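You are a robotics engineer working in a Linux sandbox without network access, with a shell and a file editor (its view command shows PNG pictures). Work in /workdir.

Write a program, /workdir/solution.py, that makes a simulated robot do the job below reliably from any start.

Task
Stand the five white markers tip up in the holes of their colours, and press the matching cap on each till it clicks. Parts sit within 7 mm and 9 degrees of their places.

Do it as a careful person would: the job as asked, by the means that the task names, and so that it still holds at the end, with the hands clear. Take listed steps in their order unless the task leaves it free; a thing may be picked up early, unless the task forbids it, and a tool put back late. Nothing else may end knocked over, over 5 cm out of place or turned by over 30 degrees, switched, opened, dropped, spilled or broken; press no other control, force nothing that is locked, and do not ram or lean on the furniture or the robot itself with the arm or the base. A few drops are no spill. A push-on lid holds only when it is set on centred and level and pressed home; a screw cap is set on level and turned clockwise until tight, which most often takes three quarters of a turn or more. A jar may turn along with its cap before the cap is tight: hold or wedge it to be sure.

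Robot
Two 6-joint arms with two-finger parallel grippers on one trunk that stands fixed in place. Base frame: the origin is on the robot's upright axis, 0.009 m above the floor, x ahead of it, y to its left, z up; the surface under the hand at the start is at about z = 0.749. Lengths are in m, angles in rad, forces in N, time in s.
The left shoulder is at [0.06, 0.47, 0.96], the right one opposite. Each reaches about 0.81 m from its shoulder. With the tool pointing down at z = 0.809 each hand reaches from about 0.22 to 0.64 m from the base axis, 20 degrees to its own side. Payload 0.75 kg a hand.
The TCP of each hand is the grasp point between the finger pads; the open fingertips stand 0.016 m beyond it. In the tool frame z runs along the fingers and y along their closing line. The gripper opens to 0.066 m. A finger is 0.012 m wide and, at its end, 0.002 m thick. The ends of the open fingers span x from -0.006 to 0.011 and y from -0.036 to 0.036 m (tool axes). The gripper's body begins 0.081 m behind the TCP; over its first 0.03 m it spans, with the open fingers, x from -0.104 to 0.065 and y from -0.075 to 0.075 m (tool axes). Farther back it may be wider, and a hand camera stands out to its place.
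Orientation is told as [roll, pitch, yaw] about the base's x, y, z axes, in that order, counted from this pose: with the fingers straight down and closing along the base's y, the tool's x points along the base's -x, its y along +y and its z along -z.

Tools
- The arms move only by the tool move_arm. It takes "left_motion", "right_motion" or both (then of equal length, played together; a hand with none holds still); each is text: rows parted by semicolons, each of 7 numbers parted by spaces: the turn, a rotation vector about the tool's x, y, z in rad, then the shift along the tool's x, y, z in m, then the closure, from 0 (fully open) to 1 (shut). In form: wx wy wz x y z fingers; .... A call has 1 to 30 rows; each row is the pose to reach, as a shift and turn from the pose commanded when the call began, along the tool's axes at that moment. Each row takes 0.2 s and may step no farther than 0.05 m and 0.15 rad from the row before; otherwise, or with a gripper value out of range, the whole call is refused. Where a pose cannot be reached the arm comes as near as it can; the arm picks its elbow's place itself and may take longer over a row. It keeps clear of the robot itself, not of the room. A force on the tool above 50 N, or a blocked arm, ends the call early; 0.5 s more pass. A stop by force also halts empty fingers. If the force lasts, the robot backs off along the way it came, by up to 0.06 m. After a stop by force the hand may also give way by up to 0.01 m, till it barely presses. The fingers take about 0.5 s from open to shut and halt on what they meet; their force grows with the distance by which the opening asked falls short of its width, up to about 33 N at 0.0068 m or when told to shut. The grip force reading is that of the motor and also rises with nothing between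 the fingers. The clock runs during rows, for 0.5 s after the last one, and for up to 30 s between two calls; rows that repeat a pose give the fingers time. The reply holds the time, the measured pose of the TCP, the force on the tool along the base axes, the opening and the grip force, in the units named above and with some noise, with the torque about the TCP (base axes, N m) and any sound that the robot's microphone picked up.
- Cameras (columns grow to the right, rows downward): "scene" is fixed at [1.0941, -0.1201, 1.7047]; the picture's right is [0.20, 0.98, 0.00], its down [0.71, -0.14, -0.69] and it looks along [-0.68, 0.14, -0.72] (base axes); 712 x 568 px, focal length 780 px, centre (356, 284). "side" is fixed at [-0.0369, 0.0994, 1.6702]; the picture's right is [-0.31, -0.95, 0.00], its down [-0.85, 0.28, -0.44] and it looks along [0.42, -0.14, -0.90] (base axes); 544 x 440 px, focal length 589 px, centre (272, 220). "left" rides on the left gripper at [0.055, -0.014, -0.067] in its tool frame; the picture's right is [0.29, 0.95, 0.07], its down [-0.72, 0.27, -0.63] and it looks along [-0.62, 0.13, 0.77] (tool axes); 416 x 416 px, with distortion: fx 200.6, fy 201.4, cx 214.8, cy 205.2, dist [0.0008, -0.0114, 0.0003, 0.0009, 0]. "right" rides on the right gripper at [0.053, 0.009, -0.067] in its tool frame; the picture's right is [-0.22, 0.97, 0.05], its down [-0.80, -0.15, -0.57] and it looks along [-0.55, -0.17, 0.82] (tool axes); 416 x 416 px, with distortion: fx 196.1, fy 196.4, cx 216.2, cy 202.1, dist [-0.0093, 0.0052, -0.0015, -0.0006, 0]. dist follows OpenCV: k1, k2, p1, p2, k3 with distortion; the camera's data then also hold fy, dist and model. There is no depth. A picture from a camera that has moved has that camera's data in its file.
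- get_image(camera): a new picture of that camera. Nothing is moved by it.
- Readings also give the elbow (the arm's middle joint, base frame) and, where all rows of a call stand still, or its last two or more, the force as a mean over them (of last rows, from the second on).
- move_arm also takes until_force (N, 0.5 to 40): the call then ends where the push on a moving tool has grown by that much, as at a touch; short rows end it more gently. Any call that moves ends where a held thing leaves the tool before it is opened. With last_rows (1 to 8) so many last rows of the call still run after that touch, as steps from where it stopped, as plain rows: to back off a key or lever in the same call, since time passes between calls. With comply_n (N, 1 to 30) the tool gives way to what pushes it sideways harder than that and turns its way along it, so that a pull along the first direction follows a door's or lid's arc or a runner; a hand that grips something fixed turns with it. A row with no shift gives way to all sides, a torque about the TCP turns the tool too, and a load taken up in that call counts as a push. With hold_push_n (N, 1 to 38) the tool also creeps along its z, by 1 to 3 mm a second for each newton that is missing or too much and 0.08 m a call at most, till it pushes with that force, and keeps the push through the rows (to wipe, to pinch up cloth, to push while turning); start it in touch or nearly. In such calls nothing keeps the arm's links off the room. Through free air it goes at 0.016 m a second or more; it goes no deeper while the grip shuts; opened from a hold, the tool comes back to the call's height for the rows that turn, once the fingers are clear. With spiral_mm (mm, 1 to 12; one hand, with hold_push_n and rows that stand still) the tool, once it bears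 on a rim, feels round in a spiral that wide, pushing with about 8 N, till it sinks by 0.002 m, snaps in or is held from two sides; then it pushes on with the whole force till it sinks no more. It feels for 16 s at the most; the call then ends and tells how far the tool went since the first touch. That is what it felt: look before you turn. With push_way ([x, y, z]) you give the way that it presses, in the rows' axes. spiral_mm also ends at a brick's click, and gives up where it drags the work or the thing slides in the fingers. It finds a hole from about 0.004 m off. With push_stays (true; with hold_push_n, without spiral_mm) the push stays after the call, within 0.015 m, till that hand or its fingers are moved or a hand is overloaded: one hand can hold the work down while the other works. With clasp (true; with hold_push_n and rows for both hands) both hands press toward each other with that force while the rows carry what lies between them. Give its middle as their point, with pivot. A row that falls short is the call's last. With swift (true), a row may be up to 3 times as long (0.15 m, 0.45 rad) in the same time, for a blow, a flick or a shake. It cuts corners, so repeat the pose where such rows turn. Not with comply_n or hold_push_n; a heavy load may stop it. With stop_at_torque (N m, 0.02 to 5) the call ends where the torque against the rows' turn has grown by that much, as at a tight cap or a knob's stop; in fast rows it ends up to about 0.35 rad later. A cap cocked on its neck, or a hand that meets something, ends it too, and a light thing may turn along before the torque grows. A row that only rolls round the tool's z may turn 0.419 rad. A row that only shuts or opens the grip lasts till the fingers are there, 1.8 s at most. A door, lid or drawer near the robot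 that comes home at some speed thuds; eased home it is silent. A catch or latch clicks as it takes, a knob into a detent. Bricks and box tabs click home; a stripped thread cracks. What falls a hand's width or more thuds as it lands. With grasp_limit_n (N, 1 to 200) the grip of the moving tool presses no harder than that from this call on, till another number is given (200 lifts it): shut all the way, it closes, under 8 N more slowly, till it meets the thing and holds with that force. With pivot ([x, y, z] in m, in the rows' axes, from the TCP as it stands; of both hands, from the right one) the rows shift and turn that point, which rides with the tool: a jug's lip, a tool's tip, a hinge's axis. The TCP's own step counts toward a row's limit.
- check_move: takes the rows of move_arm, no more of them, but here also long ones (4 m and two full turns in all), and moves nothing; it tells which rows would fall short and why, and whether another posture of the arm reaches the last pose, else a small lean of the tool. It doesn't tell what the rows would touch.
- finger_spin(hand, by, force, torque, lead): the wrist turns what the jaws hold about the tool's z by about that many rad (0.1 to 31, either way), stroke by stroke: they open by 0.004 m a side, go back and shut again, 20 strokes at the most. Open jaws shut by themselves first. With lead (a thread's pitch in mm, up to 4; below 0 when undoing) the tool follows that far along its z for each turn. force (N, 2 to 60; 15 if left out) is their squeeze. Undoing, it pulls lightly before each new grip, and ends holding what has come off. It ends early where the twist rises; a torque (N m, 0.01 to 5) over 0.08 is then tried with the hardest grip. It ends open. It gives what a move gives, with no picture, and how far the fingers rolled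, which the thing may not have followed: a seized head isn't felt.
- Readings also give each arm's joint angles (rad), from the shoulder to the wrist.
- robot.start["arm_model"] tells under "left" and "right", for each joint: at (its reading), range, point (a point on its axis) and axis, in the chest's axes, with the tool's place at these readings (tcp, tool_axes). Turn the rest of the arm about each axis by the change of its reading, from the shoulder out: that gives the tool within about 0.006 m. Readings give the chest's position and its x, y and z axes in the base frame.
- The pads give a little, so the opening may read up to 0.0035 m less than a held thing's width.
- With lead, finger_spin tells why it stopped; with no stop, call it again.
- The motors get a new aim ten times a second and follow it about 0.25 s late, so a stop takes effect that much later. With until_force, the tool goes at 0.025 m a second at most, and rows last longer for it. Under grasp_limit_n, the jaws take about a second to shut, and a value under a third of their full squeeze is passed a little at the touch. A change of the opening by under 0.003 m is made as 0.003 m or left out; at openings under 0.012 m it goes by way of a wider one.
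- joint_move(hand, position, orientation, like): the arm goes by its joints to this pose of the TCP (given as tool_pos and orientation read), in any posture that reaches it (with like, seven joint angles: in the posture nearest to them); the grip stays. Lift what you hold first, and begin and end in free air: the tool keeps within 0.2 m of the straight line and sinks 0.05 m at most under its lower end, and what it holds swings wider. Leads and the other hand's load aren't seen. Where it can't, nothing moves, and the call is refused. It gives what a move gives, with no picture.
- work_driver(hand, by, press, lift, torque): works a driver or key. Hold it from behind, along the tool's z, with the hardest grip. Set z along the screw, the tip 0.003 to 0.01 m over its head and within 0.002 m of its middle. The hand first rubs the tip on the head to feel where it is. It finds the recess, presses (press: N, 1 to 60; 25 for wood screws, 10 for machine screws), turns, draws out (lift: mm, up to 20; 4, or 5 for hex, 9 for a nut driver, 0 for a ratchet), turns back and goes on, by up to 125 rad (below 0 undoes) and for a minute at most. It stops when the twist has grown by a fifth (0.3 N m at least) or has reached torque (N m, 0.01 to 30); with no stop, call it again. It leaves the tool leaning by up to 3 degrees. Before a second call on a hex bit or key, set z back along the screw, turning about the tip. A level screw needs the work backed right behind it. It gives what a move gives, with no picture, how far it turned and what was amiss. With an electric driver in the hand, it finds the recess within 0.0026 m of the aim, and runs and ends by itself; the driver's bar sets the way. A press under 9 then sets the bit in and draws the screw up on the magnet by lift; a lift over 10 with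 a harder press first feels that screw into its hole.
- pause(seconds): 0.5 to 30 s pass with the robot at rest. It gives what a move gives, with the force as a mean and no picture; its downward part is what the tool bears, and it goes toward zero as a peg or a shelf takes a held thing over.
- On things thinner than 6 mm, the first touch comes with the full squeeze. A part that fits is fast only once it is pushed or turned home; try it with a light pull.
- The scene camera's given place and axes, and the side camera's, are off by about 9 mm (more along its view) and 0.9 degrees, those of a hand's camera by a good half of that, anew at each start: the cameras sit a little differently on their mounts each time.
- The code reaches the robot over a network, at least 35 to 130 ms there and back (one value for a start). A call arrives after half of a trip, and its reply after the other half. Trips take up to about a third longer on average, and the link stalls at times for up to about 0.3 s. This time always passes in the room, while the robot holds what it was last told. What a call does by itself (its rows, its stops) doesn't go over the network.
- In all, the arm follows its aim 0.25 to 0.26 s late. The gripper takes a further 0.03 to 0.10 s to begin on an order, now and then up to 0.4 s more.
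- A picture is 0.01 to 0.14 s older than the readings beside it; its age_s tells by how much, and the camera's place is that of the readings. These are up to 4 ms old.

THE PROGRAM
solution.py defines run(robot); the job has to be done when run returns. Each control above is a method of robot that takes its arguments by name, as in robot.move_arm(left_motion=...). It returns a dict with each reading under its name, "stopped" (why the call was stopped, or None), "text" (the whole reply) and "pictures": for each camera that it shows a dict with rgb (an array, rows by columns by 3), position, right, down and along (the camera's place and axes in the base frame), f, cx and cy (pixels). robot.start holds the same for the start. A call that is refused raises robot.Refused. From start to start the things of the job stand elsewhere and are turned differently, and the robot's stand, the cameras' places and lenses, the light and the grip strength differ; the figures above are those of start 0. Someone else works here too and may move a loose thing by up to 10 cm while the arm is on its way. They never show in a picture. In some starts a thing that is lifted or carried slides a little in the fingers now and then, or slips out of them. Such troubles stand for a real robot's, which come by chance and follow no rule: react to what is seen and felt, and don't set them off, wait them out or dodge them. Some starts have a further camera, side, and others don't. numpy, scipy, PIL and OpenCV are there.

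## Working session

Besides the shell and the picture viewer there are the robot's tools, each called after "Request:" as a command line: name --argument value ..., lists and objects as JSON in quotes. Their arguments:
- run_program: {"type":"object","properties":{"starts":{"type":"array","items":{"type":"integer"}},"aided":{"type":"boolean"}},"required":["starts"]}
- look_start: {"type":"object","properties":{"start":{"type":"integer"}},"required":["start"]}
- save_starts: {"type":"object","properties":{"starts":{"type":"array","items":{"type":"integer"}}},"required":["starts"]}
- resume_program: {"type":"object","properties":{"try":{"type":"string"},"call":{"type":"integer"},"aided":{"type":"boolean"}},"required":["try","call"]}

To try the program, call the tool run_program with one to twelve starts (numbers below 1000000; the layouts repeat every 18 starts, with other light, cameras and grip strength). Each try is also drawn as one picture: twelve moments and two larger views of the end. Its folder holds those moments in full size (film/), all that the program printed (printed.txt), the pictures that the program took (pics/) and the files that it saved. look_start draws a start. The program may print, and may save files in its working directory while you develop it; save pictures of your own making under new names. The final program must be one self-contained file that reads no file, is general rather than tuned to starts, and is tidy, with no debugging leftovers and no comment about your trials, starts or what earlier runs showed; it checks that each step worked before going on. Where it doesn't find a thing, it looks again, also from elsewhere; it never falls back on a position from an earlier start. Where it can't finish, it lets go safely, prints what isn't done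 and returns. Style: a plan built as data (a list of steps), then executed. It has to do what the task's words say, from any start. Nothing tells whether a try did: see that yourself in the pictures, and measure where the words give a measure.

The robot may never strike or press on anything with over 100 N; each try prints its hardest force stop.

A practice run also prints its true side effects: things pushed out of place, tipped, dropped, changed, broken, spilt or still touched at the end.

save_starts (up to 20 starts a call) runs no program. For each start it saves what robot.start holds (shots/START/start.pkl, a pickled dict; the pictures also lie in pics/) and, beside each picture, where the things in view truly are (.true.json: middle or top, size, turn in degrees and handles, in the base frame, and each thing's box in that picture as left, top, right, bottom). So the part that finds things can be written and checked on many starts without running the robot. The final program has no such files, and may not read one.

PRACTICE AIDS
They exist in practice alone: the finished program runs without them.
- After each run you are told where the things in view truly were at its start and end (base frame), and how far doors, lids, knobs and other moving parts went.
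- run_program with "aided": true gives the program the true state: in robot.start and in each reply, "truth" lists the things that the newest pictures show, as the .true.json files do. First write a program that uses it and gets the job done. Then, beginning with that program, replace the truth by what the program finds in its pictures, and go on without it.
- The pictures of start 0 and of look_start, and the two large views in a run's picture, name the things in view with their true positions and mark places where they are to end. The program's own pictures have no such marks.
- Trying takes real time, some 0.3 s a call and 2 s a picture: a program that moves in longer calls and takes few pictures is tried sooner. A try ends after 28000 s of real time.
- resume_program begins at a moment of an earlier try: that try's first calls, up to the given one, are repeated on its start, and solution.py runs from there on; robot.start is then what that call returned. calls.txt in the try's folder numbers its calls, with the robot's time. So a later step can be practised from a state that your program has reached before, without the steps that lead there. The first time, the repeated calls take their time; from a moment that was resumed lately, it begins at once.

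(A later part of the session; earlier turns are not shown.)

```bash
cd /workdir && cat src/k_handle.py; cat dev/rec.py dev/m1.py dev/rep.py
```

```text
# ---------------------------------------------------------------- handling a part

SLID = {'marker': np.array([0.01, 0.3, 0.01, 0.005, 0.0005, 0.003]),
        'cap': np.array([0.01, 0.15, 0.01, 0.005, 0.0005, 0.0004])}
KEPT = np.array([0.004, 0.003, 0.004, 0.002, 0.0003, 0.0002])
IN_HOLE = np.array([0.03, 0.03, 0.3, 0.001, 0.001, 0.0005])
SIDEWAYS = np.array([0.0005, 0.0005, 0.3, 0.0001, 0.003, 0.001])
FAR_TO_NEAR = (14, 10, 6, 4, 2, 2)
SWIVELS = np.linspace(-0.9, 0.9, 7)
THINNEST_GRIP = 0.008


def between_pads(grasp):
    """The pose into which closing fingers push a part that lies across them."""
    axis = unit(grasp[:3, 2] * (1, 0, 1))
    return frame(np.c_[np.cross(Y, axis), Y, axis], grasp[:3, 3] * (1, 0, 1))


def take(world, part, arm, hold):
    """Pick up a lying part, looking at it again from above and from close by."""
    make_way_for(world, arm)
    arm.set_fingers(hold.opening)
    travel(world, arm, arm.joints_for(shifted(pick_pose(world, part.pose, hold), HOVER * Z)))
    for least_match, rise, tolerance in ((0.55, 0.018, 0.002), (0.4, 0.001, 0.0012)):
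        picture = world.look(arm.side)
        pose = refit(world, part, part.pose, [picture], (12, 8, 4, 2, 2))
        trace('take', part.name, (pose[:3, 3] - part.pose[:3, 3]) * 1e3, match(part.patches, pose, world.scale, picture))
        draw(picture, part, pose, world)
        if (match(part.patches, pose, world.scale, picture) or 0) < least_match:
            part.state = 'lost'
            raise StepFailed(f'the {part.name} is no longer where it was')
        part.pose = pose
        if part.kind == 'cap':
            weigh_ends(world, part, [picture])
        if part.pose[:3, 2] @ pose[:3, 2] < 0:
            raise StepFailed(f'the {part.name} lies the other way round')
        arm.settle(shifted(pick_pose(world, pose, hold), rise * Z), tolerance)
    arm.set_fingers(0)
    if arm.width < THINNEST_GRIP:
        part.state = 'lost'
        raise StepFailed(f'the fingers missed the {part.name}')
    grasp = inverse(arm.tool) @ part.pose
    trace('gripped', arm.width, arm.force, carry(grasp, hold.at * world.scale * Z) * 1e3, grasp[:3, 3] * 1e3, grasp[:3, 2] * 57.3)
    arm.load, arm.hold, part.state = part, hold, 'held'
    arm.grasp = grasp if hold.opening == ENDWISE else between_pads(grasp)
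    arm.glide(shifted(arm.tool, HOVER * Z), STEADY)
    check_load(world, arm, [world.look(arm.side)])


def check_load(world, arm, pictures):
    """See that the part is still held, and how it sits in the fingers. The hand's picture comes first."""
    part = arm.load
    if arm.width < THINNEST_GRIP:
        raise StepFailed(f'the {part.name} has slipped out')
    own, *others = (seen_from(picture, inverse(arm.tool) @ picture.pose) for picture in pictures)
    mask_fingers(own, arm.camera_in_tool, [np.sign(arm.camera_in_tool[1, 3])])
    pinch = frame(at=carry(arm.grasp, arm.hold.at * Z))
    sight = pinch[:3, 3] - own.eye
    along_sight = pinch @ frame(rot(np.arctan2(sight[0], sight[2]) * Y))

    def fitted(turn, pivot, spread, reaches):
        start = pinch @ frame(rot(turn * Y)) @ inverse(pinch) @ arm.grasp
        grasp = fit_pose(part.patches, start, world.scale, [own], pivot, spread, reaches)
        return match(part.patches, grasp, world.scale, own) or 0, grasp

    kept = fitted(0, pinch, KEPT, (4, 2, 2))
    slid = max((fitted(turn, along_sight, SLID[part.kind], FAR_TO_NEAR) for turn in ([0] if kept[0] > 0.5 else SWIVELS)),
               key=lambda fit: fit[0])
    ends = np.outer((0, LENGTH[part.kind]), Z)
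    shift = norm(own.project(carry(slid[1], ends)) - own.project(carry(kept[1], ends))).max()
    arm.grasp = slid[1] if shift > 3.5 and slid[0] > max(0.45, kept[0] + 0.1) else kept[1]
    if others:
        arm.grasp = fit_pose(part.patches, arm.grasp, world.scale, [own, *others], pinch, SLID[part.kind] / 5, (3, 2, 2))
    trace('load', arm.width, *[np.r_[g[:3, 3] * 1e3, np.degrees(np.arcsin(g[2, 2]))] for g in (kept[1], slid[1], arm.grasp)], [float(kept[0]), float(slid[0])], shift)
    draw(own, part, arm.grasp, world)


def let_go(arm, opening, state):
    arm.set_fingers(opening)
    arm.load.state, arm.load = state, None


def lay_down(world, arm, pose):
    """Lay the held part on the table, at about this pose."""
    part, tool = arm.load, pick_pose(world, pose, arm.hold._replace(roll=0))
    balls = spine(world, part, tool @ arm.grasp)
    tool = shifted(tool, max(0, world.table - (balls[:, 2] - balls[:, 3]).min()) * Z)
    travel(world, arm, arm.joints_for(shifted(tool, HOVER / 2 * Z)))
    arm.settle(shifted(tool, 0.005 * Z), 0.002)
    arm.glide(tool)
    part.pose = world.resting(part, arm.tool @ arm.grasp)
    let_go(arm, arm.hold.opening, 'lying' if arm.width > THINNEST_GRIP else 'lost')
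    arm.glide(shifted(tool, HOVER * Z), STEADY)


def lay_ready(world, part, standing=()):
    """See to it that a part lies where an arm can take it to its hole. Returns that arm and hold."""
    keep_track(world)
    options = working_options(world, part)
    for last_try in (False, False, True):
        if part.state == 'lost':
            search(world, part)
        if part.kind == 'cap' and part.certainty < SURE:
            find_mouth(world, part)
        balls = obstacles(world, [part], standing)
        worth, arm, hold = best_pick(world, options, part.pose, balls)
        move = None if worth > EASY or last_try else plan_relocation(world, part, options, balls, max(0, 1.5 * worth))
        trace('plan', part.name, worth, arm.side, tuple(hold), list(options.values()), move and (move[0].side, tuple(move[1]), move[2][:3, 3] * 1e3))
        if move is None:
            break
        arm, hold, pose = move
        take(world, part, arm, hold)
        lay_down(world, arm, pose)
    if worth <= 0:
        raise StepFailed(f'no arm can take the {part.name} to its hole')
    return arm, hold


def bring(world, part, height):
    """Fetch a part and hold it upright, a little back from that height over its hole. Returns arm and yaw."""
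    arm, hold = lay_ready(world, part)
    take(world, part, arm, hold)
    worth, yaw = best_approach(world, arm, part, arm.grasp)
    if worth < -0.5:
        raise StepFailed(f'the {part.name} sits badly in the fingers')
    tool = upright_pose(arm.grasp, world.hole(part.colour) + height * Z, yaw)
    travel(world, arm, arm.joints_for(drawn_back(tool, STAND_OFF)))
    return arm, yaw


def stand_in_place(world):
    """See by the fixed cameras that the stand is where the arm is heading. Returns their pictures."""
    expected, pictures = world.stand.pose, world.overview()
    check_stand(world, pictures)
    if norm(world.stand.pose[:3, 3] - expected[:3, 3]) > 0.01:
        raise StepFailed('the stand has been moved')
    return pictures


def along(arm, entrance, height, yaw):
    """Where the tool holds its part on the z of this frame, with the lower end at that height."""
    return upright_pose(arm.grasp, carry(entrance, height * Z), yaw, entrance[:3, 2])


def poise(world, arm, entrance, yaw):
    """Hold the part just above where it is to go in, and check on it. Returns the picture."""
    arm.settle(along(arm, entrance, 0.008, yaw), 0.002)
    picture = world.look(arm.side)
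    check_load(world, arm, [picture])
    return picture


def dips_in(arm, entrance, yaw, tolerance):
    """Lower the part a little way, too little to push hard on a rim. Returns whether it went in.

    Only the shoulder moves for this, so that friction keeps the other joints exactly where they are.
    """
    entering = arm.joints_for(along(arm, entrance, -0.001, yaw))
    down = np.eye(6)[1] / norm(entrance[:2, 3] - arm.shoulder[:2])
    arm.settle(arm.tool_at(entering - 0.004 * down), tolerance)
    arm.move([arm.joints + (0.007 - depth_in(arm, entrance)) * down], CREEPING)
    trace('probe', ((arm.tool @ arm.grasp)[:3, 3] - entrance[:3, 3]) @ rot(yaw * Z) * 1e3, arm.force)
    return depth_in(arm, entrance) > 0.0035


def depth_in(arm, entrance):
    return entrance[2, 3] - (arm.tool @ arm.grasp)[2, 3]


def hole_seen(world, colour, picture):
    """Where a hole is by a hand's own picture, if that shows it. This makes up for what the calibration leaves."""
    stand, hole = world.stand, world.hole(colour)
    pose = fit_pose(stand.patches, stand.pose, world.scale, [picture], frame(at=hole),
                    (0.005, 0.005, 0.02, 0.002, 0.002, 0.001), (6, 4, 2, 2))
    trace('hole', (carry(pose, stand.holes[colour] * world.scale) - hole) * 1e3, match(stand.patches, pose, world.scale, picture))
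    return carry(pose, stand.holes[colour] * world.scale) if confirming(world, stand, pose, [picture]) else hole


def standing_pose(world, marker, pictures, reaches):
    """How a marker leans in its hole, by its band in these pictures."""
    upright = frame(rot(heading(marker.pose[:3, 0]) * Z), world.hole(marker.colour) - HOLE_DEPTH * world.scale * Z)
    pose = fit_pose(marker.patches[1:2], upright, world.scale, pictures, upright, IN_HOLE, reaches)
    trace('lean', (pose[:3, 3] - world.hole(marker.colour)) * 1e3, pose[:3, 2] * 57.3, [match(marker.patches[1:2], pose, world.scale, p) or 0 for p in pictures])
    return pose


def confirm_standing(world, marker, picture):
    """Line a standing marker up with a hand's picture, which tells its direction well and its distance badly."""
    pivot = frame(rot(heading(marker.pose[:3, 3] - picture.eye) * Z), marker.pose[:3, 3])
    pose = fit_pose(marker.patches[1:], marker.pose, world.scale, [picture], pivot, SIDEWAYS, FAR_TO_NEAR)
    confirmed = (match(marker.patches[1:], pose, world.scale, picture) or 0) > 0.45
    trace('lined', (pose[:3, 3] - marker.pose[:3, 3]) @ pivot[:3, :3] * 1e3, match(marker.patches[1:], pose, world.scale, picture))
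    draw(picture, marker, pose, world)
    if confirmed:
        marker.pose = pose
    return confirmed


# ---------------------------------------------------------------- the steps of the job

PROBES = np.array([(0, 0, 0), (-1, 0, 0), (1, 0, 0), (0, 1.5, 0), (0, -1.5, 0), (-2, 0, 0), (2, 0, 0),
                   (-3.5, 0, 0), (3.5, 0, 0)]) / 1000


def keep_in_reach(world, part):
    """Move a part away from the stand if the standing markers would bar the hands from it."""
    if part.state == 'lost':
        search(world, part)
    balls = np.vstack([obstacles(world, world.parts), pillars(world, COLOURS)])
    ways = [best_pick(world, working_options(world, part), part.pose, balls)]
    if ways[0][0] < EASY and max(way[0] for way in ways + ways_to_move(world, part, balls)) < EASY:
        lay_ready(world, part, COLOURS)


def stand_marker(world, marker):
    colour = marker.colour
    arm, yaw = bring(world, marker, 0.01)
    picture, others = world.look(arm.side), stand_in_place(world)
    hole = hole_seen(world, colour, picture)
    check_load(world, arm, [picture] + [seen_from(other, shifted(other.pose, hole - world.hole(colour))) for other in others])
    for probe in PROBES:
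        entrance = frame(at=hole + rot(yaw * Z) @ probe)
        poise(world, arm, entrance, yaw)
        if dips_in(arm, entrance, yaw, 0.0008):
            break
    else:
        arm.glide(along(arm, entrance, 0.015, yaw))
        raise StepFailed(f'the {marker.name} does not go into its hole')
    balls = obstacles(world)
    tools = [along(arm, entrance, -depth, yaw) for depth in np.linspace(0.034, 0.019, 6)]
    arm.glide(next((tool for tool in tools if ease(world, arm, [tool], balls, LOOSE) > 0.2), tools[-1]))
    trace('down', depth_in(arm, entrance) * 1e3, arm.force)
    if depth_in(arm, entrance) < 0.014:
        arm.glide(along(arm, entrance, 0.015, yaw))
        raise StepFailed(f'the {marker.name} jams in its hole')
    marker.pose = arm.tool @ arm.grasp
    let_go(arm, LOOSE, 'placed')
    arm.glide(drawn_back(arm.tool, STAND_OFF), STEADY)
    arm.set_fingers(ENDWISE)
    picture = world.look(arm.side)
    marker.pose = standing_pose(world, marker, [picture], FAR_TO_NEAR)
    if not confirm_standing(world, marker, picture):
        marker.state = 'lost'
        raise StepFailed(f'the {marker.name} does not stand in its hole')


def goes_over(world, arm, marker, tip, yaw):
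    """Lower the held cap by stages. Returns whether it went down, and round the marker rather than beside it."""
    if not dips_in(arm, tip, yaw, 0.0012):
        return False
    for depth in (0.012, 0.023):
        arm.glide(along(arm, tip, -depth, yaw), CREEPING)
        trace('over', depth_in(arm, tip) * 1e3, arm.force)
        if depth_in(arm, tip) < 0.56 * depth:
            return False
    pose = standing_pose(world, marker, [world.look(arm.side)], FAR_TO_NEAR)
    trace('coax', carry(inverse(pose) @ arm.tool, arm.grasp[:3, 3]) * 1e3)
    return norm(carry(inverse(pose) @ arm.tool, arm.grasp[:3, 3])[:2]) < 0.0055


def put_cap_on(world, cap):
    """Lower a cap over the tip of its marker and let it slide down. The open fingers stay round it."""
    marker = world.markers[cap.colour]
    if marker.state != 'placed':
        raise StepFailed(f'the {marker.name} does not stand')
    to_tip = frame(at=LENGTH['marker'] * world.scale * Z)
    arm, yaw = bring(world, cap, to_tip[2, 3] - HOLE_DEPTH + 0.01)
    waiting, arm.clicked = arm.tool, False
    for probe in 2 * PROBES[[0, 0, 1, 2]]:
        check_load(world, arm, [world.look(arm.side)])
        marker.pose = standing_pose(world, marker, stand_in_place(world), (8, 6, 4, 2, 2))
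        if confirm_standing(world, marker, poise(world, arm, marker.pose @ to_tip, yaw)):
            tip = shifted(marker.pose @ to_tip, rot(yaw * Z) @ probe)
            if goes_over(world, arm, marker, tip, yaw):
                cap.pose, cap.approach = arm.tool @ arm.grasp, (arm, arm.grasp, yaw)
                let_go(arm, LOOSE, 'placed')
                return
            arm.glide(along(arm, tip, 0.012, yaw))
        arm.glide(waiting, STEADY)
    cap.certainty = 0
    raise StepFailed(f'the {cap.name} does not go over the tip')


def neck_is_covered(world, marker, picture):
    """Whether the cap has come down far enough to hide a standing marker's white neck."""
    axis = carry(marker.pose, np.outer(SHOULDER + np.linspace(0.005, 0.008, 4), Z) * world.scale)
    toward = unit((picture.eye - axis[0]) * (1, 1, 0))
    points = np.vstack([axis + HALF_WIDTH * toward + side * np.cross(Z, toward) for side in (-0.003, 0, 0.003)])
    trace('covered', np.mean(sample(picture.labels, picture.project(points)) > 0))
    return np.mean(sample(picture.labels, picture.project(points)) > 0) > 0.6


def press_down(arm, farthest):
    """Push straight down, harder and harder, until it clicks or the hand has sunk that far."""
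    start, correction = arm.tool, np.zeros(6)
    arm.way = np.sign(arm.joints_for(shifted(start, -0.005 * Z)) - arm.joints).astype(int)
    for force in range(4, HARDEST_PRESS + 1, 4):
        sunk = start[2, 3] - arm.tool[2, 3]
        if arm.clicked or norm(arm.force) > HARDEST_PRESS or sunk > farthest:
            break
        goal = arm.joints_for(shifted(start, -sunk * Z))
        correction += 0.6 * (goal - arm.joints)
        arm.play([goal - arm.sag(goal) + arm.way * FRICTION + arm.give(goal, -force * Z) + correction] * 2)
        trace('press', force, (arm.tool[:3, 3] - start[:3, 3]) * 1e3, arm.force)
    arm.glide(arm.tool)


def press_on_top(world, arm, marker, yaw):
    """Press on a cap with the flank of the shut fingers, which does not depend on how well the pads grip."""
    top = carry(marker.pose, (SHOULDER + LENGTH['cap']) * world.scale * Z)
    arm.glide(upright_pose(FLANK, top + 0.018 * Z, yaw))
    arm.set_fingers(0)
    arm.settle(upright_pose(FLANK, top + 0.005 * Z, yaw), 0.0015)
    arm.glide(upright_pose(FLANK, top, yaw), CREEPING)
    press_down(arm, 0.012)
    arm.glide(upright_pose(FLANK, top + 0.015 * Z, yaw))


def press_cap(world, cap):
    """Pinch and release a cap until it has dropped past the step in the marker's neck, then press it home."""
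    marker, (arm, grasp, yaw) = world.markers[cap.colour], cap.approach
    tool = upright_pose(grasp, carry(marker.pose, (SHOULDER * world.scale + 0.002) * Z), yaw)
    if norm(tool[:3, 3] - arm.tool[:3, 3]) > 0.025:
        make_way_for(world, arm)
        arm.clicked = False
        arm.set_fingers(LOOSE)
        travel(world, arm, arm.joints_for(drawn_back(tool, STAND_OFF)))
    for nudge in 2 * PROBES[:7]:
        arm.settle(shifted(tool, rot(yaw * Z) @ nudge), 0.0015)
        covered = neck_is_covered(world, marker, world.look(arm.side))
        arm.set_fingers(0)
        if arm.width < THINNEST_GRIP:
            cap.state = 'lost'
            raise StepFailed(f'the {cap.name} has come off')
        if covered:
            press_down(arm, 0.006)
        arm.set_fingers(LOOSE)
        if covered:
            break
    if not arm.clicked:
        press_on_top(world, arm, marker, yaw)
    cap.state = 'home' if arm.clicked else 'placed'
    arm.glide(drawn_back(arm.tool, STAND_OFF), STEADY)
    if cap.state != 'home':
        raise StepFailed(f'the {cap.name} does not click')


def withdraw(world, arm):
    """Back out of a tight spot by the freest straight way."""
    balls, tool = obstacles(world), arm.tool
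    if headroom(world, arm, arm.joints, balls) > 0.012:
        return
    ways = [unit(up * Z - back * tool[:3, 2]) for up, back in ((1, 0), (0, 1), (1, 1))]

    def freedom(way):
        postures = [arm.joints_for(shifted(tool, distance * way)) for distance in (0.01, 0.025, 0.05)]
        return sum(headroom(world, arm, joints, balls) + min(0, arm.room(joints)) for joints in postures)

    arm.glide(shifted(tool, 0.05 * max(ways, key=freedom)))


def recover(world):
    """After a failed step: get the hands free, and lay back what they still hold."""
    for arm in world.arms:
        if arm.load and arm.width < THINNEST_GRIP:
            let_go(arm, NARROW, 'lost')
        if not arm.load and arm.opening < LOOSE:
            arm.set_fingers(max(LOOSE, arm.width + 0.006))
        withdraw(world, arm)
        if arm.load:
            balls, level = obstacles(world), arm.hold._replace(roll=0)
            places = (pose for pose in itertools.chain([arm.load.pose], free_places(world, arm.load))
                      if ease_of_pick(world, arm, pose, level, balls) > EASY)
            lay_down(world, arm, next(places, arm.load.pose))
import pickle as _pk, time as _time


class Recorder:
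    def __init__(s, robot):
        s.r = robot; s.start = robot.start; s.Refused = robot.Refused
        s.f = open('rec.pkl', 'wb'); _pk.dump(robot.start, s.f); s.n = 0; s.last = robot.start

    def __getattr__(s, name):
        def call(**kw):
            rep = getattr(s.r, name)(**kw); s.n += 1
            lean = dict(rep); lean['pictures'] = {c: {k: v for k, v in p.items() if k != 'rgb'} for c, p in rep.get('pictures', {}).items()}
            _pk.dump((name, kw, lean), s.f); s.f.flush()
            if 'time' in rep: s.last = rep
            return rep
        return call


np.set_printoptions(precision=1, suppress=True, linewidth=250, legacy='1.25')
_LOG = {}


def trace(*a):
    if 'f' not in _LOG: _LOG['f'] = open('trace.txt', 'w')
    print(getattr(_LOG.get('r'), 'n', ''), *[f'{v:.3f}' if isinstance(v, float) else ([round(float(x), 2) if isinstance(x, float) else x for x in v] if isinstance(v, list) else v) for v in a], file=_LOG['f'], flush=True)


def draw(picture, thing, pose, world):
    im = cv2.resize(np.clip(picture.rgb[..., ::-1] * 190, 0, 255).astype(np.uint8), None, fx=2, fy=2)
    for c in cv2.findContours(picture.hidden, cv2.RETR_LIST, cv2.CHAIN_APPROX_SIMPLE)[0]: cv2.polylines(im, [c * 2], True, (0, 160, 160))
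    for patch, _ in thing.patches:
        b = picture.outline(carry(pose, patch.points * world.scale), patch)
        if b is not None:
            for u in picture.project(b[0]): cv2.circle(im, tuple(int(round(v * 2 + .5)) for v in u), 1, (255, 255, 0), -1)
    cv2.imwrite(f"d{getattr(_LOG.get('r'), 'n', 0):04d}_{thing.name.replace(' ', '_')}.jpg", im)


def trace_heard(reply):
    for l in reply['text'].split('\n'):
        if 'heard' in l: trace('HEARD', l)
_run = run


def run(robot):
    _LOG['r'] = Recorder(robot)
    _run(_LOG['r'])
import re,glob,sys,numpy as np
np.set_printoptions(precision=1,suppress=True)
for f in sorted(glob.glob(f'/workdir/runs/{sys.argv[1]}*/trace.txt')):
    L=open(f).read().split('\n');print('==',f.split('/')[-2]);probes=[];snaps=[];cov=[];fmax=0;low=[];cal=[];downs=[]
    for i,l in enumerate(L):
        t=l.split()
        if len(t)<2: continue
        v=lambda:[np.array(x.replace(',',' ').replace('None','nan').split(),float) for x in re.findall(r'\[(.*?)\]',l)]
        if t[1]=='STEP':
            step=' '.join(t[2:6])
            if t[2] in('stand','put'): probes.append(0)
        if t[1]=='calibrated': cal.append(t[3])
        if t[1]=='probe': probes[-1]+=1
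        if t[1] in('probe','gripped','over','down'):
            F=np.linalg.norm(v()[0 if t[1]=='gripped' else -1])
            if F>14: low.append(f'{t[0]}{t[1]}F{F:.0f}')
        if t[1]=='down': downs.append(round(float(t[2])))
        if t[1]=='load':
            a=v()
            if a[3][1]-a[3][0]>.1 and float(t[-1])>2.5: print('  slid',t[0],step,a[1]-a[0],a[3],t[-1])
            if max(a[3])<.6: low.append(f'{t[0]}load{max(a[3])}')
        if t[1]=='lean' and max(v()[2])<.7: low.append(f'{t[0]}lean{max(v()[2])}')
        if t[1] in('take','hole','lined') and t[-1]!='None' and .1<float(t[-1])<.72: low.append(f'{t[0]}{t[1]}{t[-1][:4]}')
        if t[1]=='identify' and len(v()[0]) and .4<max(v()[0])<.68: low.append(f'{t[0]}id{t[2][0]}{t[3][0]}{max(v()[0])}')
        if t[1]=='coax' and np.linalg.norm(v()[0][:2])>3: low.append(f'{t[0]}coax{v()[0][:2]}')
        if t[1]=='ends' and 'survey' not in step and float(t[-1])<24: low.append(f'{t[0]}ends{t[2][0]}{float(t[-1]):.0f}')
        if t[1]=='covered': cov.append(t[2][:3])
        if t[1]=='HEARD':
            n=L[i+1].split()
            if n[1]=='press' and 'snap' in l: snaps.append(int(n[2]))
            else: print('  ',l,step)
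        if t[1]=='FAILED' or t[1]=='moved' and np.linalg.norm(v()[0])>10: print('  ',l[:170])
    print('   cal',*cal,'probes',''.join(map(str,probes)),'down',*downs,'snaps',*snaps,'cov',*cov,'|',*low)
```

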